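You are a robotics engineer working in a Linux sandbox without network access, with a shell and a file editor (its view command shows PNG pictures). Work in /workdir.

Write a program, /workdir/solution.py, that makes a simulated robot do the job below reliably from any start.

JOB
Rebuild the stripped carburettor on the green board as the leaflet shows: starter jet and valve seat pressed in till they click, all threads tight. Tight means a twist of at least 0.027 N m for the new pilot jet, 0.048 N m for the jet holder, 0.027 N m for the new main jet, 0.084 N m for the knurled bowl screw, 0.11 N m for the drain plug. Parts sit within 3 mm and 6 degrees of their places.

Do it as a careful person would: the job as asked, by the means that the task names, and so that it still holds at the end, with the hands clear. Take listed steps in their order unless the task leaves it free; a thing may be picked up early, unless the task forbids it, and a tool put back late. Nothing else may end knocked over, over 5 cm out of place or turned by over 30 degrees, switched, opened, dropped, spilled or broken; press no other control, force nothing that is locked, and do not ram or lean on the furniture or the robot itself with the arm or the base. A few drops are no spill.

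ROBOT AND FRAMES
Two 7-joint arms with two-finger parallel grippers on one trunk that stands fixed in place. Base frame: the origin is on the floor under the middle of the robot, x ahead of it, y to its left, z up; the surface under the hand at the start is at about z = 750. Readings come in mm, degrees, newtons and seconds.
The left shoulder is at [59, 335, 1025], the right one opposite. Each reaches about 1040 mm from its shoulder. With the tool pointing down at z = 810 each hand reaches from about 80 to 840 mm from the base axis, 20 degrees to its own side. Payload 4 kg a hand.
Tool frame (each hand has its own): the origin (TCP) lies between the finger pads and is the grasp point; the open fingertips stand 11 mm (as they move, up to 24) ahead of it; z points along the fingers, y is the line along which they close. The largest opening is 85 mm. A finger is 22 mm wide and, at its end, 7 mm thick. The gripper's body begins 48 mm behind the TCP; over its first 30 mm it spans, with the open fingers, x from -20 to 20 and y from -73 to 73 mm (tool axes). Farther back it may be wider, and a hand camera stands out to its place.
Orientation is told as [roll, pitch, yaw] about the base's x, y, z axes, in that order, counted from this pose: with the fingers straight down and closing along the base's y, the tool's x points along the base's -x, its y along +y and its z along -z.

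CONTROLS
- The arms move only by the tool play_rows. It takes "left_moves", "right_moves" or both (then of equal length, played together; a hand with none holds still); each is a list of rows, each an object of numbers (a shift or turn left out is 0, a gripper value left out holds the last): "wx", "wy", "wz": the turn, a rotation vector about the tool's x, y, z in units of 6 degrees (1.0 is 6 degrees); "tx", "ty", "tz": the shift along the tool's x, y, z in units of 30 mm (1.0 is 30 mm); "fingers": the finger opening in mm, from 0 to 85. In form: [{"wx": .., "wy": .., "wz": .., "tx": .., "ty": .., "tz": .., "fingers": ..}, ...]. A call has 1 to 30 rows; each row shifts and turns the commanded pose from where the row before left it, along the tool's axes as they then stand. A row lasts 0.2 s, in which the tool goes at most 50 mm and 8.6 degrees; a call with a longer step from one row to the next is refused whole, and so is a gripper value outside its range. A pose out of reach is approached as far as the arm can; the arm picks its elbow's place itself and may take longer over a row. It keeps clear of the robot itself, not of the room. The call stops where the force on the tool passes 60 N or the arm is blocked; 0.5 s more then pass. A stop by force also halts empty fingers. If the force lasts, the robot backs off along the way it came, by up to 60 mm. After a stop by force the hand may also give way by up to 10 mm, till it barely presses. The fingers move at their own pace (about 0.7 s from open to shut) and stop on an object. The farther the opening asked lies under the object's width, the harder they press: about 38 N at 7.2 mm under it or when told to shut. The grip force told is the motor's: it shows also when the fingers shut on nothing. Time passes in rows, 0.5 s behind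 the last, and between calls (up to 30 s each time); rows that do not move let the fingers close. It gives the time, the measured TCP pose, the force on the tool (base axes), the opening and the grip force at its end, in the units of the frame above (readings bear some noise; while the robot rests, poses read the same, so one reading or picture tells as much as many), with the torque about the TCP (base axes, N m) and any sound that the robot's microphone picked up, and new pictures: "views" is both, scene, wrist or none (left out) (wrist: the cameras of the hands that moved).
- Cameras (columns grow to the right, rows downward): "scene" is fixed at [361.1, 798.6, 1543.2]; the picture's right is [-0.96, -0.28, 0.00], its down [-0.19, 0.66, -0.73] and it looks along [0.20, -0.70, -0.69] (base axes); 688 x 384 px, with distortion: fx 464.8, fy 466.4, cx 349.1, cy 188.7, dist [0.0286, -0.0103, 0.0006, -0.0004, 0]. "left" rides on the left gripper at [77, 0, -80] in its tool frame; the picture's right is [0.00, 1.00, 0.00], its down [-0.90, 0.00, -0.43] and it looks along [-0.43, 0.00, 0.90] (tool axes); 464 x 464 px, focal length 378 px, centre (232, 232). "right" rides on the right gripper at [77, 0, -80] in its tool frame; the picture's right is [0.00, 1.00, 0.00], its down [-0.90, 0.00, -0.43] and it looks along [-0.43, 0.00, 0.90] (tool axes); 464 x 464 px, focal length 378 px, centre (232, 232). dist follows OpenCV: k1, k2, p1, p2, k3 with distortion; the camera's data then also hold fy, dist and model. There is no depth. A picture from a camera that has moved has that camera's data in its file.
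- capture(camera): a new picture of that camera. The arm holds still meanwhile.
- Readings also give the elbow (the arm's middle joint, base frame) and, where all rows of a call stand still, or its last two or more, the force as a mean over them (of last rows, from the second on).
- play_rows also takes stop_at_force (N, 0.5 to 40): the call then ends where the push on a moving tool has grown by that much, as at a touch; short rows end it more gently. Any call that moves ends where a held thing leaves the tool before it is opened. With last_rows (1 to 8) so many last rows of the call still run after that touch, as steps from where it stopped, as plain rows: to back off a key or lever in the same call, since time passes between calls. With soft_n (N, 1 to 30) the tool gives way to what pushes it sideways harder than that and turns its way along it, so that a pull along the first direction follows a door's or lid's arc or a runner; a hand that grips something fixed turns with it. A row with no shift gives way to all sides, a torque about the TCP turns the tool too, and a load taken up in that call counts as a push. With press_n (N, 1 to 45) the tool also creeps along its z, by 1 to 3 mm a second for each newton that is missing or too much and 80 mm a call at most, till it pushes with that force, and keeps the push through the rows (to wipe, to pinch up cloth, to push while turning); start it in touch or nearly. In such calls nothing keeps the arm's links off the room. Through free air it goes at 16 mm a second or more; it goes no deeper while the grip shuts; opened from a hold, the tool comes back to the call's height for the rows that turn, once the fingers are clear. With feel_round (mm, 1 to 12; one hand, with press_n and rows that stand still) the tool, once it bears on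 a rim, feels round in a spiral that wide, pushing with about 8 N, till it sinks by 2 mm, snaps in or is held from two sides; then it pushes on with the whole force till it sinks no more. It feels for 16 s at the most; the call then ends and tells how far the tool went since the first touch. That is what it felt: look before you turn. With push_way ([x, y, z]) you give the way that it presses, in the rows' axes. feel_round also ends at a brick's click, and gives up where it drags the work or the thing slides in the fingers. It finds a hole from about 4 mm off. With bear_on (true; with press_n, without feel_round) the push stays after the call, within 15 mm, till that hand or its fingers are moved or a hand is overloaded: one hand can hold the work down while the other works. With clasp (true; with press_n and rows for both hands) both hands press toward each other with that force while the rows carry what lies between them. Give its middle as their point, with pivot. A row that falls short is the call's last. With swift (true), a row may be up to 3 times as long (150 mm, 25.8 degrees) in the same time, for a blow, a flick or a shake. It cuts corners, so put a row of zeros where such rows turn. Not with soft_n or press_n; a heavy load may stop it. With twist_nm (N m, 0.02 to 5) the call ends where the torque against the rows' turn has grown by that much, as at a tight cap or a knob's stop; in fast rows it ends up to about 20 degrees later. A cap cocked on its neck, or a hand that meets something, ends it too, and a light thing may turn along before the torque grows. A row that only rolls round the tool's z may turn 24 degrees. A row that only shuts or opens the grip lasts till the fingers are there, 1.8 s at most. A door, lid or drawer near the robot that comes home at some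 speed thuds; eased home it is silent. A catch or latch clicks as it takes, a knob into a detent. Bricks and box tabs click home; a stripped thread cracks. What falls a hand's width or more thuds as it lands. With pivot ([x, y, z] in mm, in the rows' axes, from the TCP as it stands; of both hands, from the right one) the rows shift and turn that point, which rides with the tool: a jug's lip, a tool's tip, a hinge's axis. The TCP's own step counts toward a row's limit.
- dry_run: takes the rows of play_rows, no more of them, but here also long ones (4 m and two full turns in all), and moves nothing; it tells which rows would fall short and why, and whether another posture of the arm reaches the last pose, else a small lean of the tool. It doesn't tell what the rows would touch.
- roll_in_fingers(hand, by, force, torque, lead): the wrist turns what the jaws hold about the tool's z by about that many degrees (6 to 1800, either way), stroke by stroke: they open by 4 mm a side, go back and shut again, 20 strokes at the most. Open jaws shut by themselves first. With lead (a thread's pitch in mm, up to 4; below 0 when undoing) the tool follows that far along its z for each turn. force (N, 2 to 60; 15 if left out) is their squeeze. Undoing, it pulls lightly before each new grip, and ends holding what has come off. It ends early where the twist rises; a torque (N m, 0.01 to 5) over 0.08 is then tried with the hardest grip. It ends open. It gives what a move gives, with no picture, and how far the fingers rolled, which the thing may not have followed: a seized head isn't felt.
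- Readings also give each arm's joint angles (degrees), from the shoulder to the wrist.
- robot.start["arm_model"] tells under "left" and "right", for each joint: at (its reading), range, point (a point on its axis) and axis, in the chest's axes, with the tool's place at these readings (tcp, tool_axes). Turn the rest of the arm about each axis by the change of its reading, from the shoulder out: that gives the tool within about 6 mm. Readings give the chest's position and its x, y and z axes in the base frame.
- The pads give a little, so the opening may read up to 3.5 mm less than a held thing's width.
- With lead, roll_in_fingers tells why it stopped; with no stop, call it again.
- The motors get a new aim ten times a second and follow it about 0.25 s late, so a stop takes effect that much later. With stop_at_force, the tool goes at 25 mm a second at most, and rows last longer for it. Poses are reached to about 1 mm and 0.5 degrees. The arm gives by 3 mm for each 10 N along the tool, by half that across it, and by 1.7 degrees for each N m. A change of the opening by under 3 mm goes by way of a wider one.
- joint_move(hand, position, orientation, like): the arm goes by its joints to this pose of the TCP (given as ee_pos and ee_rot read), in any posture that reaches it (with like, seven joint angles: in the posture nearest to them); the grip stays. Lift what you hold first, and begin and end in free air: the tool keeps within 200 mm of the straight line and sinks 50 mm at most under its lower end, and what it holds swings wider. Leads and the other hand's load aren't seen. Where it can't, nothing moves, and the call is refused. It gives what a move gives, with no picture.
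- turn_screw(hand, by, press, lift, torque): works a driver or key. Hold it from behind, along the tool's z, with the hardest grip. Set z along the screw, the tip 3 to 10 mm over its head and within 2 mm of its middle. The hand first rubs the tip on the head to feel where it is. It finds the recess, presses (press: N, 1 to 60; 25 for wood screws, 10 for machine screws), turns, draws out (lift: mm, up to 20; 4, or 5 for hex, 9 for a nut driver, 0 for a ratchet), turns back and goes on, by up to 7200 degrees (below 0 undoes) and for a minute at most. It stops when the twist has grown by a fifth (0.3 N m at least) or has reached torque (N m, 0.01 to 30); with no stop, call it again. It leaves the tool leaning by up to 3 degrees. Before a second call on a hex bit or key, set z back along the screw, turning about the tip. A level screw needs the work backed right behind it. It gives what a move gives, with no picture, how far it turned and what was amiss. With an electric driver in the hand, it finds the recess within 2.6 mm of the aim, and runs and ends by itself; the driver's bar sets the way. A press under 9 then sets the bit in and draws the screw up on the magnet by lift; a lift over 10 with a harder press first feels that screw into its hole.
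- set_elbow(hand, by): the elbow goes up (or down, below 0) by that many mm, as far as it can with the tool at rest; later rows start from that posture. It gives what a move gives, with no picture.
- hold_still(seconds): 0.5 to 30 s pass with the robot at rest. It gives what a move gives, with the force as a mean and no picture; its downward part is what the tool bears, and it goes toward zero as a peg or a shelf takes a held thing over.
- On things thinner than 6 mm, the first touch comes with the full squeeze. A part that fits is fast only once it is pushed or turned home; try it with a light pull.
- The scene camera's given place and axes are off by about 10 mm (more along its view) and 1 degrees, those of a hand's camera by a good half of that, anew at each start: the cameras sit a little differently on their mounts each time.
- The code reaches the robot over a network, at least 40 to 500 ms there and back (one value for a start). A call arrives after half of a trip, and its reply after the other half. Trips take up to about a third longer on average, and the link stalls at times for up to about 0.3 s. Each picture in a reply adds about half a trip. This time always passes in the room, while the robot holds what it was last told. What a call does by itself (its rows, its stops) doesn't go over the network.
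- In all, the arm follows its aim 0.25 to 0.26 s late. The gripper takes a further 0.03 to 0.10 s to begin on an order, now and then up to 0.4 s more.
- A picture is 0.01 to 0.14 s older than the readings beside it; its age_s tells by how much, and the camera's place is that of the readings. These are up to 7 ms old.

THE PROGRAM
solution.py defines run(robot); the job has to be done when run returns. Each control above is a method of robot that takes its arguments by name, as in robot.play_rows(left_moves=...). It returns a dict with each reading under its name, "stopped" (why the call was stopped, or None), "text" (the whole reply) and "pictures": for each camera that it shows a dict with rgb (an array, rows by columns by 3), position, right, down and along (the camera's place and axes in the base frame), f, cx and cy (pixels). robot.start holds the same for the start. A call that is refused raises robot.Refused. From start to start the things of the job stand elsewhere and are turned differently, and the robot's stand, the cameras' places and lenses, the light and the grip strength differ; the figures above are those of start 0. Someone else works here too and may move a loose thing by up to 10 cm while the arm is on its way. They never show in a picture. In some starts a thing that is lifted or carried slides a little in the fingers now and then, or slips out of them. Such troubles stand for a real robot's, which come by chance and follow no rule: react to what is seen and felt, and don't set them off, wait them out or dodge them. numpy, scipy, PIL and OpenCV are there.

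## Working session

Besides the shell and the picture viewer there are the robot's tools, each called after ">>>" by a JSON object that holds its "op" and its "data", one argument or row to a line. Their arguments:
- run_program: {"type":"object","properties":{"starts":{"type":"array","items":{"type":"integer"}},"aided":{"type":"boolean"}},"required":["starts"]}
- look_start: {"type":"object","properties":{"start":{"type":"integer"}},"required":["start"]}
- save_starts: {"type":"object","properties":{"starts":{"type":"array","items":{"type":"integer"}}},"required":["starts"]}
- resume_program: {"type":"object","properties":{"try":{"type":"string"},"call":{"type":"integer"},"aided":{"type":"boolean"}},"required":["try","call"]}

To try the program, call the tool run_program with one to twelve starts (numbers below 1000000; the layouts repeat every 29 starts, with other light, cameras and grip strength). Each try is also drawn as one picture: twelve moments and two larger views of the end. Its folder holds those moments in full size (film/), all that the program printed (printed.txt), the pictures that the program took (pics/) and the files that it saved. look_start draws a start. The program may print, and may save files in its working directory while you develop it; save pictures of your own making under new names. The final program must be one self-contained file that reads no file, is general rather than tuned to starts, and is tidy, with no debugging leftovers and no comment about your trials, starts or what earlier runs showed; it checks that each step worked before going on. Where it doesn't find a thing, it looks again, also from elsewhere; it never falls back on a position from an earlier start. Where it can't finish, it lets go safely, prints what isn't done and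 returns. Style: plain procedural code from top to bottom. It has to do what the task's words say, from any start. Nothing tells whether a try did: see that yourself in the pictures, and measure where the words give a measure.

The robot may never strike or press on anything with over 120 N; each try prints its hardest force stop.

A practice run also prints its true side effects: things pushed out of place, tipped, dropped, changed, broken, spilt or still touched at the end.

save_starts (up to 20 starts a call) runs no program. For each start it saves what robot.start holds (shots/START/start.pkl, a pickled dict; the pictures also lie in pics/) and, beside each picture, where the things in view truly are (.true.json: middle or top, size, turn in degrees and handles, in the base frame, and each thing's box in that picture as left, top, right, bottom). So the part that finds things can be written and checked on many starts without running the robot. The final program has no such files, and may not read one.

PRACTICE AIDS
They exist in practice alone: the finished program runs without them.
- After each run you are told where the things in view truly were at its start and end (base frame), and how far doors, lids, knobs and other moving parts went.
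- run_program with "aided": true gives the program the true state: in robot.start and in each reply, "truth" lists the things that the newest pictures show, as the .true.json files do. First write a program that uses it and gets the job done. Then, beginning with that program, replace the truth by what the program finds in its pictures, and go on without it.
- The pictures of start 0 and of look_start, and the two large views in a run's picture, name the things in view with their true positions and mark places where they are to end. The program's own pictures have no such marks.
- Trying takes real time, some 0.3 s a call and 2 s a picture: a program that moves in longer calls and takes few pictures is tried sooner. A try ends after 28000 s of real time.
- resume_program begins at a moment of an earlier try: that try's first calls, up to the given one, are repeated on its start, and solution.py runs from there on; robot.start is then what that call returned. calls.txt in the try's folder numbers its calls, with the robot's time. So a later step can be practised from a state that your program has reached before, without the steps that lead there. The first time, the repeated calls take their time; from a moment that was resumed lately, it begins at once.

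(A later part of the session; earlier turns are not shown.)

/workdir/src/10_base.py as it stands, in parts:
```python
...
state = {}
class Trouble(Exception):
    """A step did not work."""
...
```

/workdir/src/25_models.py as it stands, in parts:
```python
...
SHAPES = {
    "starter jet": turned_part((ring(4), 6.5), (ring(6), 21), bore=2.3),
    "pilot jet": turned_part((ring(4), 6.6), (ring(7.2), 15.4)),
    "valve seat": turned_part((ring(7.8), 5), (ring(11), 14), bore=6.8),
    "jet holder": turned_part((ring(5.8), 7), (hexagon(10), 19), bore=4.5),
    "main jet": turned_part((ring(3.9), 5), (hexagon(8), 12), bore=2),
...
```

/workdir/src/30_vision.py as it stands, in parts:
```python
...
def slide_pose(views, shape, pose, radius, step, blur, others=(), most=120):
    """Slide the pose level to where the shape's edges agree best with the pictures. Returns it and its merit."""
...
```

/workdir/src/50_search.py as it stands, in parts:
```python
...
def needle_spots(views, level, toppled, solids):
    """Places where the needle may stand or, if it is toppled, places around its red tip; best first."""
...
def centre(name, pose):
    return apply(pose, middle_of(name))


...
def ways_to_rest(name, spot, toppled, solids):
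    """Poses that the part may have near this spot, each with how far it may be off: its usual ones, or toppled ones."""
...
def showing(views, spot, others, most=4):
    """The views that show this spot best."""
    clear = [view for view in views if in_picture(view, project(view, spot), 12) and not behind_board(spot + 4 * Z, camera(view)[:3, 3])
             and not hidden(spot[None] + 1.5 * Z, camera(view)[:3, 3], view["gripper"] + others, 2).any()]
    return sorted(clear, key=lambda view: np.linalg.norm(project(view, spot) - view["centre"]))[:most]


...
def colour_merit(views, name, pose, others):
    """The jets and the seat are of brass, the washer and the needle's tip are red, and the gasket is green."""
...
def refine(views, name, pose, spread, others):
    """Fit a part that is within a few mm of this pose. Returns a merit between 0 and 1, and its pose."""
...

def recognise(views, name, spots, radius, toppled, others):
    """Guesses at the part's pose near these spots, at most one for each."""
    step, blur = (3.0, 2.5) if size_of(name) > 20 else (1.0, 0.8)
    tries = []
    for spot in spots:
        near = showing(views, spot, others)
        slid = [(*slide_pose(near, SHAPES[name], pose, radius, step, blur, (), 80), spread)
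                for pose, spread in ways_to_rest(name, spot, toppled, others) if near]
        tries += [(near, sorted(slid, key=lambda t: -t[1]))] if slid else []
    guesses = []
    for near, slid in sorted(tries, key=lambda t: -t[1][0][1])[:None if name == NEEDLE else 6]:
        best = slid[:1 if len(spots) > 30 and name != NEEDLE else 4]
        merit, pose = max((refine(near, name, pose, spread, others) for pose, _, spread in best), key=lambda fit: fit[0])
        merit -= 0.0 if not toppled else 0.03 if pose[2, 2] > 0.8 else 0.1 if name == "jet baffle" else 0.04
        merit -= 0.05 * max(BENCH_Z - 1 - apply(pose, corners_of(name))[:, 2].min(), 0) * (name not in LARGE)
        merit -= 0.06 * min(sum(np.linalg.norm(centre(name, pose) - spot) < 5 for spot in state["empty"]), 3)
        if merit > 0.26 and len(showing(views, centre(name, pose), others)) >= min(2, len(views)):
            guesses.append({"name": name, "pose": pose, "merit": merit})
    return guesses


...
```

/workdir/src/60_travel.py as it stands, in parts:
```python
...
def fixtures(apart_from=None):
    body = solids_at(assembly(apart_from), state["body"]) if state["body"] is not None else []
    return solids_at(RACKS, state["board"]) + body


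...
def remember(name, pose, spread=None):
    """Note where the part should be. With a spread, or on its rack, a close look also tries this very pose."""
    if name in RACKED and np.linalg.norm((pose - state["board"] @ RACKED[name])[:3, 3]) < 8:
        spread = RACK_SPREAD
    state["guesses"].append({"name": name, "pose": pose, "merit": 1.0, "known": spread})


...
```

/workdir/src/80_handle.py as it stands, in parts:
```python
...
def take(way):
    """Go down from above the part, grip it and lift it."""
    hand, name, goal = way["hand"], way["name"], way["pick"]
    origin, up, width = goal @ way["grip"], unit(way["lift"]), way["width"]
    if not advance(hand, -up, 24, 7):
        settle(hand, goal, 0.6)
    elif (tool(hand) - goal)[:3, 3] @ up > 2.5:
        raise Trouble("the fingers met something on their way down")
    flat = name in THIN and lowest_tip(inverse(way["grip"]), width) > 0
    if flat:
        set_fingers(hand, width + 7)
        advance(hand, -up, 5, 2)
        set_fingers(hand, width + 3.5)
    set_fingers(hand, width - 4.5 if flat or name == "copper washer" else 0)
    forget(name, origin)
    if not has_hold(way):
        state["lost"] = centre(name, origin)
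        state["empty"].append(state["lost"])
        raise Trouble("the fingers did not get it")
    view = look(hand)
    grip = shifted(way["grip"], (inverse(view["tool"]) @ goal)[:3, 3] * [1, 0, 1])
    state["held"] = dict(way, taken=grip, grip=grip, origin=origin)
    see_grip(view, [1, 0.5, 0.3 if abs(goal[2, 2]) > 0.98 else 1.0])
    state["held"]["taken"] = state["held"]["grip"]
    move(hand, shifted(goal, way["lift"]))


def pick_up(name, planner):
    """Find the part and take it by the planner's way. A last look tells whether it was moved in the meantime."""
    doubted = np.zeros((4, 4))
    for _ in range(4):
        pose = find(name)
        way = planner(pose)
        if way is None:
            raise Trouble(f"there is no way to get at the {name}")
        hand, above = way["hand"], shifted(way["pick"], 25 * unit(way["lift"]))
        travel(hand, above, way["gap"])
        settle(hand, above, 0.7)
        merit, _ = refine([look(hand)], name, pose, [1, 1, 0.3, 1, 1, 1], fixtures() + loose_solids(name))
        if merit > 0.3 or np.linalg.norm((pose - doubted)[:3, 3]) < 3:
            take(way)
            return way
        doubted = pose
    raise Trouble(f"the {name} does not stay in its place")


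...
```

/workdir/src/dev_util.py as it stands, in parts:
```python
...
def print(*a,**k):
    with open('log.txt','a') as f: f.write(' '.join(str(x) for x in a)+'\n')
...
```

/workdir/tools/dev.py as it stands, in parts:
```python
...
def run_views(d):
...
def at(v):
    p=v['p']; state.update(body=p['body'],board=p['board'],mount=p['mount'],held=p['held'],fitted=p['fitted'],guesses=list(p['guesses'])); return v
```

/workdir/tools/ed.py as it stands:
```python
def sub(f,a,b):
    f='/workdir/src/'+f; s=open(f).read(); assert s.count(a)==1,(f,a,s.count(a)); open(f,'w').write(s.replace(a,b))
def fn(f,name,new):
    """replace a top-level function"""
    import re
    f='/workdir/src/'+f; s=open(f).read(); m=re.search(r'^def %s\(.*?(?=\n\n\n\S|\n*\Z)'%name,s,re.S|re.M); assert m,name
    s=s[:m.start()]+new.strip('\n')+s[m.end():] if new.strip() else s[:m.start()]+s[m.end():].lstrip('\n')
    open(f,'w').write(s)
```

```bash
cd /workdir; cat src/70_plan.py
```

```text
# ---------------------------------------------------------------- planning grips
# A hold is the tool's pose in the part's frame. In the frame of a part that lies on its side, x points up.

def home(name, foot=None):
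    """The part's pose in the body's frame when it is home, or on its way there with its foot at this height."""
    (x, y), *_, final = PLACES[name]
    foot = final if foot is None else foot
    if name == COLLAR:
        return frame((foot, 0, BARREL_Z), turn(180 * Z) @ LYING)
    pose = frame((x, y, DECK + foot))
    if name != "float bowl" and "float bowl" in state["fitted"]:
        return state["fitted"]["float bowl"] @ inverse(home("float bowl")) @ pose
    return pose


def spins(pose, period):
    return [pose @ frame(rotation=turn(spin * Z)) for spin in range(0, 360, period)]


def upright_hold(name, lean, offset, rise=0.0):
    width, point, _ = GRIPS[name]
    axes = pointing_down(0, lean)
    rise += max(11 * np.sin(np.radians(abs(lean))) - 1.5, 0)
    return frame(point + rise * Z - axes @ [offset, 0, fingertip(width)], axes)


def sideways_hold(name, lean, height):
    """The fingers just clear of the ground on which the part lies, and end at this height over its foot."""
    width, axes = GRIPS[name][0], pointing_down(0, lean)
    corners = np.array([(x, 0, fingertip(width)) for x in (-11, 11)]) @ axes.T
    return frame(np.array([max(1 - width / 2, -4), 0, height]) - corners.min(0), axes)


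def flat_holds(name):
    """Holds for a thin part on the ground, each with a cost. Level fingertips would ride up on it, so they lean on a corner."""
    choices = ((1, 15, 5), (2, 30, 5), (4, -15, 5)) if name == "gasket" else ((3, 45, 0), (4, 57, 0), (12, 33, 1), (16, -30, 1))
    holds = []
    for cost, lean, behind in choices:
        axes, side = pointing_down(0, lean), np.sign(lean)
        holds.append((cost, frame([side * behind, 0, 0.5] - axes @ [-11 * side, 0, fingertip(GRIPS[name][0])], axes)))
    return holds


def both_ways(name, holds):
    """These holds and, if the part looks different when turned half round, the same ones from its other side."""
    return [(cost, turned(hold, spin * Z, GRIPS[name][1])) for cost, hold in holds for spin in range(0, SYMMETRY.get(name, 1), 180)]


def fitting_holds(name):
    """The holds with which the part can be put in its place, each with a cost."""
    width, _, offset = GRIPS[name]
    if name == COLLAR:
        return [(abs(lean - 65) / 10 + (7 - depth) / 2, hold) for depth, lean in product((7, -2), (73, 65, 55, 45, 30))
                for hold in spins(frame(rotation=pointing_down(0, lean)) @ frame((depth - fingertip(width)) * Z), 180)]
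    leans = (0,) if name in (*BRASS, "drain plug") else (0, -10, 10) if name == NEEDLE else (0, -10, 10, -20, 20)
    holds = [(abs(lean) / 5, upright_hold(name, lean, side)) for lean in leans for side in {offset, -offset}]
    if name in SCREWS:
        holds += [(lean / 5, hold) for lean in (45, 55, 65) for hold in spins(sideways_hold(name, lean, 37), 180)]
    if name in THIN:
        holds += [(cost + 6, hold) for cost, hold in flat_holds(name)]
    return both_ways(name, holds)


def lies_of(name, pose):
    """The poses in which the part looks the same as in this one."""
    if name == COLLAR and abs(pose[2, 2]) > 0.5:
        return spins(pose @ frame(rotation=turn(180 * X * (pose[2, 2] < 0))), 15)
    if abs(pose[2, 2]) > 0.5:
        return spins(pose, SYMMETRY.get(name, 15))
    lie = pose @ frame(rotation=turn(heading(pose[2, :2]) * Z))
    return [lie, lie @ frame(rotation=turn(180 * X))] if name == COLLAR else [lie]


def open_width(name):
    return GRIPS[name][0] * (1.16 if SYMMETRY.get(name) == 60 else 1) + (12 if size_of(name) > 24 else 6)


def lift_of(name, pose):
    return (60 if name in SCREWS else 25) * (way_out(name) if on_body(pose) else Z)


def best_poses(poses, gaps, solids, way, preferred_turn=None):
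    """For each hand the cost of the best of these tool poses, and that pose. The hand comes and goes by this way."""
    best = {}
    for pose in poses:
        hands = [hand for hand in HANDS if reachable(hand, pose, 2) and reachable(hand, shifted(pose, way))]
        if hands:
            near = near_line(solids, pose[:3, 3], apply(pose, -300 * Z), 120)
            room = min(clearance(pose, gap, near) for gap in gaps)
            for hand in hands if room > 0.3 and clearance(shifted(pose, way), gaps[-1], near) > 0.3 else ():
                turning = abs(wrist_turn(hand, pose) - (preferred_turn or present_wrist_turn(hand)))
                cost = 8 / min(room + 1, 9) + turning / (60 if preferred_turn else 300) + max(stretch(hand, pose) - 690, 0) / 20
                best[hand] = min(best.get(hand, (np.inf, None)), (cost, pose), key=lambda option: option[0])
    return best


def over_fingertips(name, target, hold):
    """The target, raised by as much as the fingertips stand out under the part."""
    return shifted(target, max(apply(target, corners_of(name))[:, 2].min() - lowest_tip(target @ hold, GRIPS[name][0]), 0) * Z)


def ways_between(name, picks, puts, grip, cost, **details):
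    """The ways for those hands that can both take the part and put it down with this grip."""
    return [{"cost": cost + picks[hand][0] + puts[hand][0] + 0.5 * (hand != state["busy"]), "hand": hand, "name": name,
             "pick": picks[hand][1], "target": puts[hand][1] @ grip, "grip": grip, **details} for hand in picks.keys() & puts.keys()]


def plan(name, pose, targets, holds, way=25 * Z, preferred_turn=None):
    """The best way to take the part from its pose to one of the targets, or None."""
    solids, width, gap, lift, options = obstacles(name), GRIPS[name][0], open_width(name), lift_of(name, pose), []
    for cost, hold in sorted(holds, key=lambda hold: hold[0]):
        if options and cost > min(option["cost"] for option in options) - 2.5:
            break
        picks = best_poses([lie @ hold for lie in lies_of(name, pose)], (width, gap), solids, lift)
        puts = best_poses([over_fingertips(name, target, hold) @ hold for target in targets if picks],
                          (width, width + 4), solids, way, preferred_turn)
        options += ways_between(name, picks, puts, inverse(hold), cost, lift=lift, width=width, gap=gap)
    return min(options, key=lambda option: option["cost"], default=None)


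def way_out(name):
    return state["body"][:3, 0] if name == COLLAR else Z


def plan_fitting(name, pose):
    body, (_, mouth, _, held, _) = state["body"], PLACES[name]
    if name not in RACKED and pose[2, 2] < 0.85:
        return None
    period = 360 if name == COLLAR else SYMMETRY[name] if SYMMETRY.get(name, 0) > 60 else 15
    rolled = name in THREADS and name not in SCREWS and not GRIPS[name][2]
    lowest = held if name in (*PRESSED, *THREADS, NEEDLE) else held + 3.2
    return plan(name, pose, spins(body @ home(name, lowest), period), fitting_holds(name),
                (mouth - lowest + 6) * way_out(name), 335 if rolled else None)


def free_places(name, reserved=()):
    """A few poses on or beside the board with room around the part, the handiest for both arms first."""
    extent = [(-25, -25, 0), (25, 25, 0)] if name in SCREWS else corners_of(name)
    (x0, y0, z0), (x1, y1, _) = np.min(extent, 0), np.max(extent, 0)
    column, solids, scored, places = blocks((x0, x1, y0, y1, z0, 100)), fixtures() + loose_solids(name), [], []
    stands = [solid for pose in (state["body"], *reserved) for solid in solids_at(STAND, pose)]
    for x, y, yaw in product(range(-105, 106, 15), range(-360, 361, 15), (0, 90) if name in LARGE else (0,)):
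        spot = grounded(apply(state["board"], [x, y, 0])) + Z
        pose = frame(spot - z0 * Z, state["board"][:3, :3] @ turn(yaw * Z))
        solid = solids_at(column, pose)[0]
        apart = separation(solid, stands) + size_of(name) / 2
        if apart > 48 and (on_board(solid["corners"], 4).all() or not on_board(solid["corners"], -20).any()):
            room = separation(solid, near_line(solids, spot, spot, 100))
            reach = max(np.linalg.norm(spot - shoulder) for shoulder in state["shoulder"].values())
            if room > 14:
                scored.append((max(reach, 700) - 3 * min(room, 35) - 2 * min(apart, 80), pose))
    for _, pose in sorted(scored, key=lambda pair: pair[0]):
        if all(np.linalg.norm(pose[:3, 3] - other[:3, 3]) > 40 for other in places):
            places.append(pose)
    return places[:8]


def plan_toppling(name, pose, place):
    """A way to put a part that stands on its head down so that it falls on its side."""
    holds = [(rise, frame(rotation=turn(180 * X)) @ upright_hold(name, 0, offset, rise + 2 - length_of(name) - GRIPS[name][1][2]))
             for offset in (-6, 6) for rise in (0, 2)]
    targets = [resting(name, turn(yaw * Z) @ turn(125 * Y), place[:3, 3], place[2, 3] + 1) for yaw in range(0, 360, 30)]
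    return plan(name, pose, targets, holds)


def plan_standing(name, pose, place):
    """A way to stand the part up at this place."""
    if pose[2, 2] < 0.5:
        holds = [(lean / 10 - 2, hold) for lean in ((21, 25) if name == NEEDLE else (30, 40, 50))
                 for hold in spins(sideways_hold(name, lean, min(length_of(name) - 7.5 - lean / 4, 1)), 180)]
    elif name in THIN:
        holds = both_ways(name, flat_holds(name))
    else:
        holds = both_ways(name, [(abs(lean) / 8 + abs(offset) / 4 + rise / 2, upright_hold(name, lean, offset, rise - abs(lean) / 10))
                                 for lean, offset, rise in product((0, -15, 15, -30, 30, -45, 45), (0, -5, 5, -8, 8, -9.5, 9.5), (0, 2.5))])
    return plan(name, pose, spins(place, 180 if name in LARGE else 15), holds)


def plan_lying(name, pose, place):
    """A way to lay a lying part down at this place, turned so that it can be stood up or fitted from there."""
    targets = [resting(name, turn(yaw * Z) @ LYING, place[:3, 3], place[2, 3]) for yaw in range(0, 360, 20)]
    good = [bool(plan_fitting(name, target) if name in SCREWS else plan_standing(name, target, place)) for target in targets]
    targets = list(compress(targets, ndimage.minimum_filter1d(good, 3, mode="wrap"))) or list(compress(targets, good))
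    length, holds = length_of(name), []
    for lean, shift in product((90, 70, 110, 50, 130), np.arange(-2, 3) * max(4, length / 6)):
        hold = sideways_hold(name, lean, length * 0.6 - 10 + shift)
        height, _, along = apply(hold, [(x, 0, fingertip(GRIPS[name][0])) for x in range(-11, 12)]).T
        if ((height < -1.2) & (along > 0.2 * length) & (along < 0.85 * length)).any():
            holds += [(abs(lean - 90) / 10 + abs(shift) / 4, spun) for spun in spins(hold, 180)]
    return plan(name, pose, targets, holds) if targets else None


def plan_plucking(name, pose, place):
    """A way to get the part out of a tight spot, with any hold that has room, and to put it down as it lay."""
    points, solids, options = apply(pose, SHAPES[name]["edges"][:, :3]), obstacles(name), []
    spots = apply(pose, [z * Z for z in (54, 36, 22, 8)]) if name in SCREWS else [centre(name, pose)]
    heights = [(spot, spot[2] - max(floors_near(spot, 0, fixtures()), default=BOARD_Z)) for spot in spots]
    targets = [resting(name, turn(yaw * Z) @ pose[:3, :3], place[:3, 3], grounded(place[:3, 3])[2] + 1) for yaw in range(0, 360, 30)]
    leans, offsets = (0, -20, 20, -40, 40, -55, 55), (0, -5, 5, -9, 9, -10, 10)
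    for lean, offset, (spot, height), yaw in product(leans, offsets, heights, range(0, 360, 15)):
        axes, cost = pointing_down(yaw, lean), abs(lean) / 10 + abs(offset) / 4
        if options and abs(lean) / 10 > min(option["cost"] for option in options) - 2.5:
            break
        depth = min((height - 0.9 + min(axes[2, 0] * (x - offset) for x in (-11, 11))) / -axes[2, 2], 5)
        local = (points - spot) @ axes + offset * X
        across = local[(abs(local[:, 0]) < 12) & (local[:, 2] < depth + 1), 1]
        if depth > 0 and len(across) and (width := np.ptp(across)) < 75:
            pick = frame(spot + axes @ [-offset, across.min() + width / 2, depth - fingertip(width)], axes)
            picks = best_poses([pick], (width + 5,), solids + solids_at(SHAPES[name], pose), 25 * Z)
            puts = best_poses([target @ inverse(pose) @ pick for target in targets if picks], (width + 5,), solids, 25 * Z)
            options += ways_between(name, picks, puts, inverse(pick) @ pose, cost + width / 8,
                                    lift=25 * Z, width=min(width, GRIPS[name][0]), gap=width + 5)
    return min(options, key=lambda option: option["cost"], default=None)


def plan_relay(name, pose, reserved=()):
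    """A way to put the part down again: off the reserved places, or so that it is a step nearer to being fitted."""
    places = [place for place in free_places(name, reserved) if reserved or name in SCREWS or plan_fitting(name, place)]
    ways = chain((plan_toppling(name, pose, place) for place in places[:3] if pose[2, 2] < -0.5),
                 (plan_standing(name, pose, place) for place in places if pose[2, 2] > -0.5 and name not in SCREWS),
                 (plan_lying(name, pose, place) for place in places[:3] if abs(pose[2, 2]) < 0.5),
                 (plan_plucking(name, pose, place) for place in places[:2] if name not in THIN))
    return next(filter(None, ways), None)


def crowded(body):
    """The loose parts that the hand cannot get at when the body stands at this pose."""
    solids = solids_at(joined(STAND, blocks((-55, 68, -32, 32, 0, DECK + 40))), body)
    return {name for name, guess in likeliest(state["guesses"]).items()
            if np.linalg.norm(guess["pose"][:3, 3] - body[:3, 3]) < 170 and name != COLLAR and guess["pose"][2, 2] > 0.8
            and not any(clearance(lie @ upright_hold(name, lean, 0), open_width(name), solids) > 2
                        for lean in ((0,) if name in RACKED else (0, 15, -15)) for lie in lies_of(name, guess["pose"]))}


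def workable(body, spare):
    """Whether the hands reach all places on the body when it stands at this pose."""
    def reach(hands, name):
        point = apply(body @ home(name), GRIPS[name][1] + 28 * Z)
        return any(stretch(hand, frame(point, TOOL_DOWN)) < ARM_REACH - spare for hand in hands)

    collar = [body @ home(COLLAR, 85) @ hold for _, hold in fitting_holds(COLLAR)[2:6]]
    return (reach(["right"], "drain plug") and all(reach(HANDS, name) for name in (*PRESSED, *THREADS))
            and any(reachable("right", pose, spare) for pose in collar))


def plan_body_move():
    """The way, just over the board, to a near workable pose of the body, and the loose parts that stand in it."""
    body, options, best = state["body"], [], (np.inf, None, None)
    points = {name: apply(guess["pose"], corners_of(name)) for name, guess in likeliest(state["guesses"]).items()}
    racks = np.vstack([apply(state["board"], RACKS["edges"][:, :3]), *[points.pop(name) for name in RACKED if name in points]])
    stuck = crowded(body) | set(RACKED)

    def room(pose, among):
        return (abs(apply(inverse(pose), among)[:, :2]) - [60, 55]).max(1).min()

    def free(way, among, at_end):
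        return room(way[-1], among) > at_end and min(room(pose, among) for pose in way) > min(room(body, among) - 1, 6)

    for x, y in product(range(-180, 81, 10), range(-200, 201, 10)):
        place = body[:3, 3] + [x, y, 0]
        left, right = (np.linalg.norm((place - state["shoulder"][hand])[:2]) for hand in HANDS)
        if on_board(place, 62) and right < 690:
            options += [(np.hypot(x, y) + abs(spin) + 60 * (left > 675), x, y, spin) for spin in range(-150, 151, 15)]
    for cost, x, y, spin in sorted(options):
        if cost > best[0]:
            break
        way = [frame(body[:3, 3] + [s * x, s * y, 0], turn(s * spin * Z) @ body[:3, :3]) for s in np.linspace(0.125, 1, 8)]
        if free(way, racks, 8) and workable(way[-1], 10):
            blockers = {name for name in points if not free(way, points[name], 16)}
            if cost + 70 * len(blockers) < best[0] and not (blockers := blockers | crowded(way[-1])) & stuck:
                cost += sum(70 + size_of(name) for name in blockers)
                best = min(best, (cost, way, sorted(blockers)), key=lambda option: option[0])
    return best[1:]
```

```bash
cd /workdir; cat /tmp/n25.py; cat src/dev_log.py; cat src/dev_needle.py; ls runs | tail -20
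```

```text
exec(open('/tmp/set.py').read())
V=run_views(449); rows=[]
c=np.array([412,-8,758.])
at(V[26]); ims=[draw(V[i],[],centre=c,half=30,s=4,text=str(i)) for i in (21,22,23,24,25)]
for a,b in ((26,31),(32,47),(52,71)):
    ims+=[draw(v,[],centre=c,half=20,s=6,text=str(a)) for v in showing(V[a:b+1],c,fixtures())]
ims+=[draw(V[i],[],centre=np.array([666.5,-54.5,752.5]),half=40,s=3,text=str(i)) for i in (74,75,76,77)]
while len(ims)%6: ims.append(0*ims[0])
cv2.imwrite('/tmp/a.png',np.vstack([np.hstack(ims[i:i+6]) for i in range(0,len(ims),6)]))
for a,b in ((21,22),(24,25),(26,31),(32,47),(52,71)):
    vs=V[a:b+1]; near=showing(vs,c,fixtures()); oth=fixtures()
    for top in (0,1):
        slid=sorted([(*slide_pose(near,SHAPES[N],q,6,1,.8,(),80),sp) for q,sp in ways_to_rest(N,c,top,oth)],key=lambda t:-t[1])
        for q,m,sp in slid[:4]:
            mm,q2=refine(near,N,q,sp,oth); print(a,top,len(near),'slide %.2f merit %.2f colour %.2f'%(m,mm,colour_merit(near,N,q2,oth)),centre(N,q2),q2[:3,2])

# ---- development harness
import os, time, pickle, builtins, traceback
np.set_printoptions(suppress=True, precision=1, linewidth=200)
START=int(os.getcwd().split('start')[-1]) if '_start' in os.getcwd() else 0
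PICS=[]; TRUTH={}; T0=time.time()
TN={'stripped carburettor body':'body','washed float bowl':'float bowl','new pilot jet':'pilot jet','float valve seat':'valve seat','new main jet':'main jet','bowl gasket':'gasket','float bowl':'clutter'}
def log(*a):
    with open('log.txt','a') as f: f.write('%6.1f '%state['now']['t']+' '.join(str(x) for x in a)+'\n')
def print(*a):
    builtins.print('%.0f'%state['now']['t'],*a); log('PRINT',*a)
def wrapd(name,after=None,before=None):
    f=globals()[name]
    def g(*a,**k):
        if before: before(*a,**k)
        r=f(*a,**k)
        if after: after(r,*a,**k)
        return r
    globals()[name]=g
def tcentre(name):
    t=TRUTH.get(name); return None if t is None else (np.array(t['centre']),t['tilt'],t['yaw'])
_call=call
def call(name,**a):
    t0=time.time(); s0=state['now']['t']; r=_call(name,**a)
    with open('times.txt','a') as f: f.write('%s %.2f %.2f\n'%(name,time.time()-t0,state['now']['t']-s0))
    if r.get('heard'): log('   HEARD',r['heard'])
    st=r.get('stopped')
    if st and 'as much as was asked' not in st and 'twist_nm' not in a: log('   STOP',st[:200])
    t=r.get('truth')
    for x in (t['things'] if isinstance(t,dict) else t or []): TRUTH[TN.get(x['name'],x['name'])]=x
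    if name=='capture':
        p=r['pictures'][a['camera']]; q={k:p[k] for k in('position','right','down','along','f','cx','cy')}; h=a['camera']
        PICS.append(dict(q,png=cv2.imencode('.png',p['rgb'])[1],tool=tool(h),hand=h,w=opening(h),t=state['now']['t'],truth=t,body=state['body'],board=state.get('board'),mount=dict(state['mount']),held=dict(state['held']) if state['held'] else None,fitted=dict(state['fitted']),guesses=list(state['guesses'])))
    if name=='play_rows':
        h='left' if 'left_moves' in a else 'right'
        with open('joints.txt','a') as f: f.write('%s %.1f %s %s %s %s %s %s\n'%(h,r['t'],r[h+'_ee_pos'],r[h+'_ee_rot'],r[h+'_joint angles'],r[h+'_gripper_width'],r[h+'_contact_force'],r[h+'_torque']))
    return r
def F(h): return np.array(state['now'][h+'_contact_force'])
def rel(p): return (inverse(state['body'])@p)[:3,3]-DECK*Z
wrapd('calibrate',lambda r,h,v: log('calibrate',h,state['mount'][h]))
wrapd('survey',lambda r,*a: log('survey',a,len(r)))
wrapd('body_from_survey',lambda r,*a: log('body',r[0] is not None and (r[0][:3,3],round(yaw_of(r[0]))),'%.2f'%r[1],tcentre('body')))
def gl(G): return '; '.join('%s %.2f %s%s'%(g['name'],g['merit'],centre(g['name'],g['pose']),' T%.0f'%angle_between(g['pose'][:3,2],Z) if g['pose'][2,2]<.999 else '') for g in G)
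wrapd('search',lambda r,v,names,o,*a: log('search #%d'%len(PICS),a[:1],gl(g for n,g in likeliest(state['guesses']).items() if n in names)))
wrapd('inspect',lambda r,g: log('inspect #%d'%len(PICS),g['name'],'->',gl(sorted([q for q in state['guesses'] if same_place(q,g)],key=lambda q:-q['merit'])[:3]),'| true',tcentre(g['name'])))
wrapd('carry_body',lambda r,w: log('carried',state['body'][:3,3]-w[-1][:3,3],'%.1f'%wrap(yaw_of(state['body'])-yaw_of(w[-1]))),lambda w: log('carry body',w[-1][:3,3]-state['body'][:3,3],'%.0f'%wrap(yaw_of(w[-1])-yaw_of(state['body']))))
wrapd('take',None,lambda w: log('TAKE',w['name'],w['hand'],'hover %.2f'%LM[0],'cost %.1f lean %.0f u %.0f grip %s'%(w['cost'],angle_between(w['pick'][:3,2],-Z),wrist_turn(w['hand'],w['pick']),w['grip'][:3,3]),'-> relay %s'%w['target'][:3,3] if w['target'][2,3]<820 else ''))
import collections
FITS=collections.deque(maxlen=4); FIT=[]
def _fp(r,v,s,p,*a,**k): FITS.append((p,*r)); FIT[:]=FITS
wrapd('fit_pose',_fp)
def _g(r,v,*s):
    p0,p=state['held']['taken'],state['held']['grip']; m=' '.join('%.2f'%f[2] for f in FIT[-(4 if len(s)>1 else 1):]); h=v['hand']; n=state['held']['name']; t=tcentre(n)
    log('  grip #%d d %s tilt %.1f m %s w %.1f g %.0f'%(len(PICS),p[:3,3]-p0[:3,3],angle_between(p[:3,2],p0[:3,2]),m,opening(h),state['now'][h+'_grip_force']),t and 'true-est %s T%s'%(v['tool'][:3,:3].T@(t[0]-centre(n,v['tool']@state['held']['grip'])),t[1]))
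wrapd('see_grip',_g)
_rb=refit_body
def refit_body(v,a=None,o=()):
    p0=state["body"]; FITS.clear()
    try: _rb(v,a,o)
    finally:
        p=state["body"]; log('  body #%d d %s %.1f m %.2f %.2f'%(len(PICS),(inverse(p0)@p)[:3,3],yaw_of(inverse(p0)@p),FIT[0][2],max(f[2] for f in FIT[1:])))
def _a(r,h,w,d,f=5):
    if state['held']: log('  advance',r,'foot',rel(tool(h)@state['held']['grip']) if tool(h)[2,3]>830 else (tool(h)@state['held']['grip'])[:3,3],'F',F(h))
    elif r: log('  advance touched',F(h))
wrapd('advance',_a)
wrapd('press_on',lambda r,n,f: log('  pressed',n,f,r,PH[0]))
PH=[None]
wrapd('play',lambda r,h,rows,**o: 'press_n' in o and PH.__setitem__(0,(rel(tool(h)@frame(fingertip(0)*Z)),F(h))))
LM=[0]
wrapd('refine',lambda r,*a: LM.__setitem__(0,r[0]))
wrapd('release',None,lambda h: log('  release foot',rel(tool(h)@state['held']['grip']),F(h)))
ST=[]
def _s(r,h,n,sw,p,tw): ST.append('%.0f%s'%(r[0],'!' if r[1] else '')+('(%.2f)'%state['now'][h+'_torque'][2] if r[1] or abs(state['now'][h+'_torque'][2])>.035 else '')+('[F%.0f]'%np.linalg.norm(F(h)) if np.linalg.norm(F(h))>6 else '')); state['tot']=state.get('tot',0)+r[0]
wrapd('stroke',_s)
def _sh(r,n): log('  strokes',r,' '.join(ST),'total %.0f'%state.pop('tot',0)); ST.clear()
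wrapd('screw_home',_sh)
def _f(r,n):
    m=inverse(state['body']@home(n))@r[1]; t=tcentre(n)
    log('  seen #%d'%len(PICS),n,'merit %.2f miss %s tilt %.1f yaw %.0f'%(r[0],m[:3,3],angle_between(m[:3,2],Z),yaw_of(m)),t and 'true miss %s T%s'%(state['body'][:3,:3].T@(t[0]-centre(n,state['body']@home(n))),t[1]))
wrapd('see_fitted',_f)
_run=run
def run(robot):
    c0=time.process_time()
    try: _run(robot)
    except Exception: log(traceback.format_exc()); builtins.print('CRASH')
    log('end real %.0f cpu %.0f pics %d'%(time.time()-T0,time.process_time()-c0,len(PICS)))
    pickle.dump(dict(pics=PICS,start=robot.start),open('data.pkl','wb'))

# ---- needle stand-up and washer tests (development only)
WASH=(461,); LIMIT=640
_fit_part=fit_part
def fit_part(name):
    if START in WASH:
        return _fit_part(name) if name in ('gasket','float bowl','copper washer') else True
    if name!=NEEDLE: return True
    rng=np.random.default_rng(START)
    def planner(pose):
        if pose[2,2]<.97: return plan_relay(name,pose)
        for place in free_places(name):
            holds=[(l/10,h) for l in (21,25) for h in spins(sideways_hold(name,l,1),180)]
            r=plan(name,pose,[resting(name,turn(y*Z)@LYING,place[:3,3],place[2,3]) for y in range(0,360,20) if rng.random()<.5],holds)
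            if r: return r
        return plan_relay(name,pose)
    while state['now']['t']<LIMIT-40:
        try:
            way=pick_up(name,planner); log('RESULT got',way['target'][2,2].round(1)); put_down(way['hand'],way['target'])
        except Trouble as e:
            log('RESULT trouble',e); let_go()
    return True
_set_fingers=set_fingers
def set_fingers(hand,gap):
    t=tcentre(NEEDLE)
    if gap==0 and t and START not in WASH:
        c=apply(tool(hand),[(x,0,fingertip(5)) for x in(-11,11)]); c=c[c[:,2].argmin()]; f=unit(tool(hand)[:3,2]*[1,1,0]+1e-9)
        log('  corner->true centre fwd %.1f side %.1f up %.1f'%((t[0]-c)@f,(t[0]-c)@np.cross(Z,f),(t[0]-c)[2]),'corner z %.1f'%c[2],t)
    _set_fingers(hand,gap)
_find=find
def find(name):
    if state['now']['t']>LIMIT: raise Trouble('dev time limit')
    return _find(name)
_recover=recover
def recover(name):
    if state['now']['t']>LIMIT: raise Trouble('dev time limit')
    return _recover(name)
034_start450
034_start451
034_start452
034_start453
034_start454
035_start455
035_start456
035_start457
035_start458
035_start459
035_start460
035_start461
035_start462
035_start463
035_start478
035_start482
036_start441
036_start449
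036_start461
036_start478
```

```bash
cd /workdir; export OMP_NUM_THREADS=1 OPENBLAS_NUM_THREADS=1; cat /tmp/set.py; cat > /tmp/n26.py <<'E'
exec(open('/tmp/set.py').read())
V=run_views(449); rows=[]
c=np.array([412,-8,758.])
at(V[26])
for a,b in ((21,22),(26,31),(32,47),(52,71)):
    vs=V[a:b+1]; near=showing(vs,c,fixtures()); oth=fixtures()
    for top in (0,1):
        slid=sorted([(*slide_pose(near,SHAPES[N],q,6,1,.8,(),80),sp) for q,sp in ways_to_rest(N,c,top,oth)],key=lambda t:-t[1])
        for q,m,sp in slid[:4]:
            mm,q2=refine(near,N,q,sp,oth); print(a,top,len(near),'slide %.2f merit %.2f colour %.2f'%(m,mm,colour_merit(near,N,q2,oth)),centre(N,q2),q2[:3,2])
        if a>22:
            sp=needle_spots(vs,0,top,oth); d=[np.linalg.norm((s-c)[:2]) for s in sp[:400]]
            print('   spots near',[(i,round(x,1)) for i,x in enumerate(d) if x<6])
E
python3 /tmp/n26.py; W=220 ./lg 449 | head -60
```

```text
exec(open('/workdir/tools/dev.py').read())
N='float needle'
ALL=sorted(int(os.path.basename(f)[:-4]) for f in glob.glob('/tmp/set/*.pkl'))
def gl(G): return '; '.join('%.2f %s T%.0f'%(g['merit'],centre(g['name'],g['pose']).round(),angle_between(g['pose'][:3,2],Z)) for g in sorted(G,key=lambda g:-g['merit'])[:4])
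def get(s):
    D=pickle.load(open(f'/tmp/set/{s}.pkl','rb')); fake(0)
    state.update(board=D['board'],mount=D['mount'],body=D['body'],guesses=[g for g in D['guesses'] if g['name']!=N])
    for v in D['views']:
        v['rgb']=v['rgb'].astype(np.float32)/255; v['smooth']=cv2.GaussianBlur(np.sqrt(v['rgb']),(0,0),.6)
    return D['views'],np.array(D['true'][0],float)
21 0 2 slide 0.19 merit 0.34 colour -0.01 [413.24 -10.1  757.94] [0. 0. 1.]
21 0 2 slide 0.12 merit -0.00 colour -0.13 [409.53  -6.6  769.97] [ 0. -0.  1.]
21 1 2 slide 0.21 merit 0.47 colour 0.05 [411.19  -8.72 757.37] [ 0.39 -0.04  0.92]
21 1 2 slide 0.15 merit -0.24 colour -0.42 [410.33  -8.2  752.42] [ 0.87 -0.5  -0.  ]
21 1 2 slide 0.14 merit -0.21 colour -0.42 [412.2  -13.03 764.45] [ 0.59  0.8  -0.  ]
21 1 2 slide 0.14 merit 0.33 colour 0.01 [412.2   -9.96 758.8 ] [ 0.19 -0.01  0.98]
26 0 4 slide 0.11 merit 0.12 colour -0.18 [416.66  -9.22 757.99] [0. 0. 1.]
26 0 4 slide 0.10 merit -0.03 colour -0.18 [416.45  -9.6  770.06] [-0.  0.  1.]
   spots near [(24, np.float64(1.4))]
26 1 4 slide 0.12 merit 0.29 colour 0.01 [414.04  -9.27 756.84] [0.28 0.07 0.96]
26 1 4 slide 0.10 merit -0.33 colour -0.44 [412.56 -12.82 764.42] [-0.46  0.89 -0.  ]
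26 1 4 slide 0.10 merit -0.30 colour -0.44 [412.35 -13.57 752.46] [-0.36  0.93  0.  ]
26 1 4 slide 0.10 merit -0.35 colour -0.43 [411.73 -12.94 764.49] [0.02 1.   0.  ]
   spots near [(7, np.float64(3.9)), (8, np.float64(2.1)), (9, np.float64(5.0)), (13, np.float64(5.5))]
32 0 4 slide 0.13 merit -0.02 colour -0.18 [411.5   -7.87 769.95] [-0.  0.  1.]
32 0 4 slide 0.09 merit 0.20 colour -0.04 [410.3   -7.99 757.94] [ 0. -0.  1.]
   spots near [(61, np.float64(1.4))]
32 1 4 slide 0.11 merit 0.11 colour -0.14 [417.42 -10.93 759.43] [0.03 0.02 1.  ]
32 1 4 slide 0.10 merit -0.30 colour -0.44 [409.62  -3.52 764.46] [-0.97  0.26  0.  ]
32 1 4 slide 0.09 merit -0.29 colour -0.45 [412.95 -13.32 752.45] [-0.36  0.93 -0.  ]
32 1 4 slide 0.09 merit -0.12 colour -0.31 [411.98  -4.89 752.42] [ 0.43  0.9  -0.  ]
   spots near [(28, np.float64(3.9)), (29, np.float64(2.1)), (30, np.float64(5.0)), (34, np.float64(5.5))]
52 0 4 slide 0.14 merit 0.24 colour -0.02 [412.37  -8.72 758.01] [-0.  0.  1.]
52 0 4 slide 0.11 merit 0.05 colour -0.10 [416.81  -9.9  770.  ] [-0. -0.  1.]
   spots near [(69, np.float64(4.2))]
52 1 4 slide 0.17 merit 0.30 colour 0.01 [414.85  -9.47 757.6 ] [ 0.19 -0.04  0.98]
52 1 4 slide 0.13 merit 0.22 colour 0.01 [411.82  -9.08 758.35] [-0.19 -0.01  0.98]
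52 1 4 slide 0.13 merit 0.19 colour 0.01 [410.91  -9.11 756.8 ] [-0.34  0.04  0.94]
52 1 4 slide 0.13 merit -0.27 colour -0.44 [417.    -4.43 764.45] [-0.02 -1.   -0.  ]
   spots near [(7, np.float64(4.0)), (8, np.float64(2.3)), (13, np.float64(4.3))]
== /workdir/runs/036_start449
 11.6 calibrate left [0.4 0.9 2.8 0.1 -0.2 0.2]
 34.5 calibrate right [2.2 7.1 -5.1 0.5 0.5 0.3]
 46.1 survey (300,) 16
 46.1 body (([587.2, -58.4, 762.5]), 2) 0.48 (([591., -58., 830.]), 0, 2.0)
 46.1 search #18 () jet baffle 0.63 [566.5 113.4 768.1]; float bowl 0.63 [431.7 -131.1 785.8]; pilot jet 0.61 [457.4 -8.2 769.7]; drain plug 0.59 [525.5 -202. 770.9]; valve seat 0.56 [557.6 75.1 768.9]; main jet 
 79.9 inspect #20 float needle -> | true (([411., -9., 758.]), 21, -169.0)
 86.9 inspect #22 float needle -> float needle 0.45 [410.7 -8.7 757.] T21 | true (([411., -9., 758.]), 21, -169.0)
 102.5 TAKE float needle right hover 0.54 cost 13.4 lean 10 u 134 grip [4.5 0. 33.] -> relay [435.1 35.5 763.2]
 108.4 corner->true centre fwd 19.2 side -7.2 up 1.8 corner z 756.2 (([411., -9., 758.]), 21, -169.0)
 109.9 RESULT trouble the fingers did not get it
 121.2 inspect #25 float needle -> | true (([412., -8., 758.]), 15, 168.0)
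 153.9 survey (240, ([410.7, -8.7, 757.])) 6
 153.9 search #31 (0,) 
 153.9 search #31 (10,) 
 206.8 survey (300,) 16
 206.8 search #47 (0,) float needle 0.31 [656.5 -447.8 757.9]
 223.7 inspect #49 float needle -> | true (([412., -8., 758.]), 15, 168.0)
 229.1 inspect #51 float needle -> | true (([412., -8., 758.]), 15, 168.0)
 229.1 search #51 (0,) 
 229.1 search #51 (0,) 
 300.9 survey (200,) 20
 300.9 search #71 (0,) float needle 0.34 [555.4 -269.2 764.7] T89
 300.9 search #71 (10,) float needle 0.34 [555.4 -269.2 764.7] T89
 335.9 inspect #73 float needle -> jet holder 0.35 [554.1 -264.2 771.6] | true (([412., -8., 758.]), 15, 168.0)
 344.4 inspect #75 float needle -> float needle 0.34 [666.7 -54.8 752.5] T90 | true (([412., -8., 758.]), 15, 168.0)
 344.4 RESULT trouble there is no way to get at the float needle
 364.3 inspect #77 float needle -> float needle 0.40 [666.5 -54.5 752.5] T90 | true (([412., -8., 758.]), 15, 168.0)
 364.3 RESULT trouble there is no way to get at the float needle
 383.2 inspect #79 float needle -> float needle 0.34 [666.5 -54.5 752.5] T90 | true (([412., -8., 758.]), 15, 168.0)
 383.2 RESULT trouble there is no way to get at the float needle
 403.0 inspect #81 float needle -> | true (([412., -8., 758.]), 15, 168.0)
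 407.6 inspect #83 float needle -> | true (([412., -8., 758.]), 15, 168.0)
 407.6 RESULT trouble there is no way to get at the float needle
 427.3 inspect #85 float needle -> | true (([412., -8., 758.]), 15, 168.0)
 469.5 survey (300,) 16
 469.5 search #101 (0,) float needle 0.32 [656.6 -447.7 757.9]
 488.1 inspect #103 float needle -> | true (([412., -8., 758.]), 15, 168.0)
 494.3 inspect #105 float needle -> | true (([412., -8., 758.]), 15, 168.0)
 494.3 search #105 (0,) 
 494.3 search #105 (0,) 
 567.2 survey (200,) 20
 567.2 search #125 (0,) float needle 0.26 [565.4 -268.1 764.6] T90
 567.2 search #125 (10,) float needle 0.39 [550.2 -265.9 773.1] T92
 601.5 inspect #127 float needle -> | true (([412., -8., 758.]), 15, 168.0)
 607.0 inspect #129 float needle -> | true (([412., -8., 758.]), 15, 168.0)
 607.0 search #129 (0,) 
 607.0 search #129 (0,) 
 607.0 RESULT trouble it was not found
 634.7 PRINT The carburettor is rebuilt.
 634.7 end real 1011 cpu 239 pics 129
```

```bash
cd /workdir; export OMP_NUM_THREADS=1 OPENBLAS_NUM_THREADS=1; cat /tmp/n20.py; cat > /tmp/e1.py <<'E'
exec(open('/workdir/tools/ed.py').read())
sub('50_search.py','''        merit -= 0.06 * min(sum(np.linalg.norm(centre(name, pose) - spot) < 5 for spot in state["empty"]), 3)
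''','''        merit -= 0.06 * min(misses_at(centre(name, pose)), 3)
''')
sub('50_search.py','''def recognise(''','''def misses_at(spot):
    """How often a part that seemed to be at this spot could not be taken."""
    return sum(np.linalg.norm(spot - other) < 5 for other in state["misses"])


def recognise(''')
sub('80_handle.py','''        state["empty"].append(state["lost"])
''','''        state["misses"].append(state["lost"])
        if misses_at(state["lost"]) < 2:
            remember(name, origin)
''')
sub('80_handle.py','''        if way is None:
            raise Trouble(f"there is no way to get at the {name}")''','''        if way is None:
            state["misses"].append(centre(name, pose))
            raise Trouble(f"there is no way to get at the {name}")''')
sub('10_base.py','empty=','misses=')
E
grep -n "empty" src/[0-9]*.py; python3 /tmp/e1.py; grep -n "empty" src/*.py tools/*.py
```

```text
exec(open('/tmp/set.py').read())
for f in sorted(glob.glob('/tmp/set2/*.pkl'))[int(sys.argv[1])::2]:
    for o in pickle.load(open(f,'rb')):
        fake(0); state.update(board=o['board'],mount=o['mount'],body=o['body'],fitted=o['fitted']); V=o['views']
        for v in V: v['rgb']=v['rgb'].astype(np.float32)/255; v['smooth']=cv2.GaussianBlur(np.sqrt(v['rgb']),(0,0),.6)
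        others=fixtures(); out=''
        for top in (0,1):
            G=recognise(V,N,[o['spot']],6,top,others)
            out+=' | '+(gl(G)+' c%.2f'%colour_merit(V,N,G[0]['pose'],others) if G else '-')
        print(os.path.basename(f)[:-4],o['i'],'TAKEN' if o['taken'] else '     ',o['spot'].round(),out,'| true',str(o['true'])[:40],flush=True)
src/10_base.py:243:                 guesses=[], empty=[], calibration={},
src/50_search.py:302:        merit -= 0.06 * min(sum(np.linalg.norm(centre(name, pose) - spot) < 5 for spot in state["empty"]), 3)
src/60_travel.py:45:    """Go to the goal: straight if the hand is empty and the way is clear, else up, across and down."""
src/80_handle.py:58:        state["empty"].append(state["lost"])
src/60_travel.py:45:    """Go to the goal: straight if the hand is empty and the way is clear, else up, across and down."""
```

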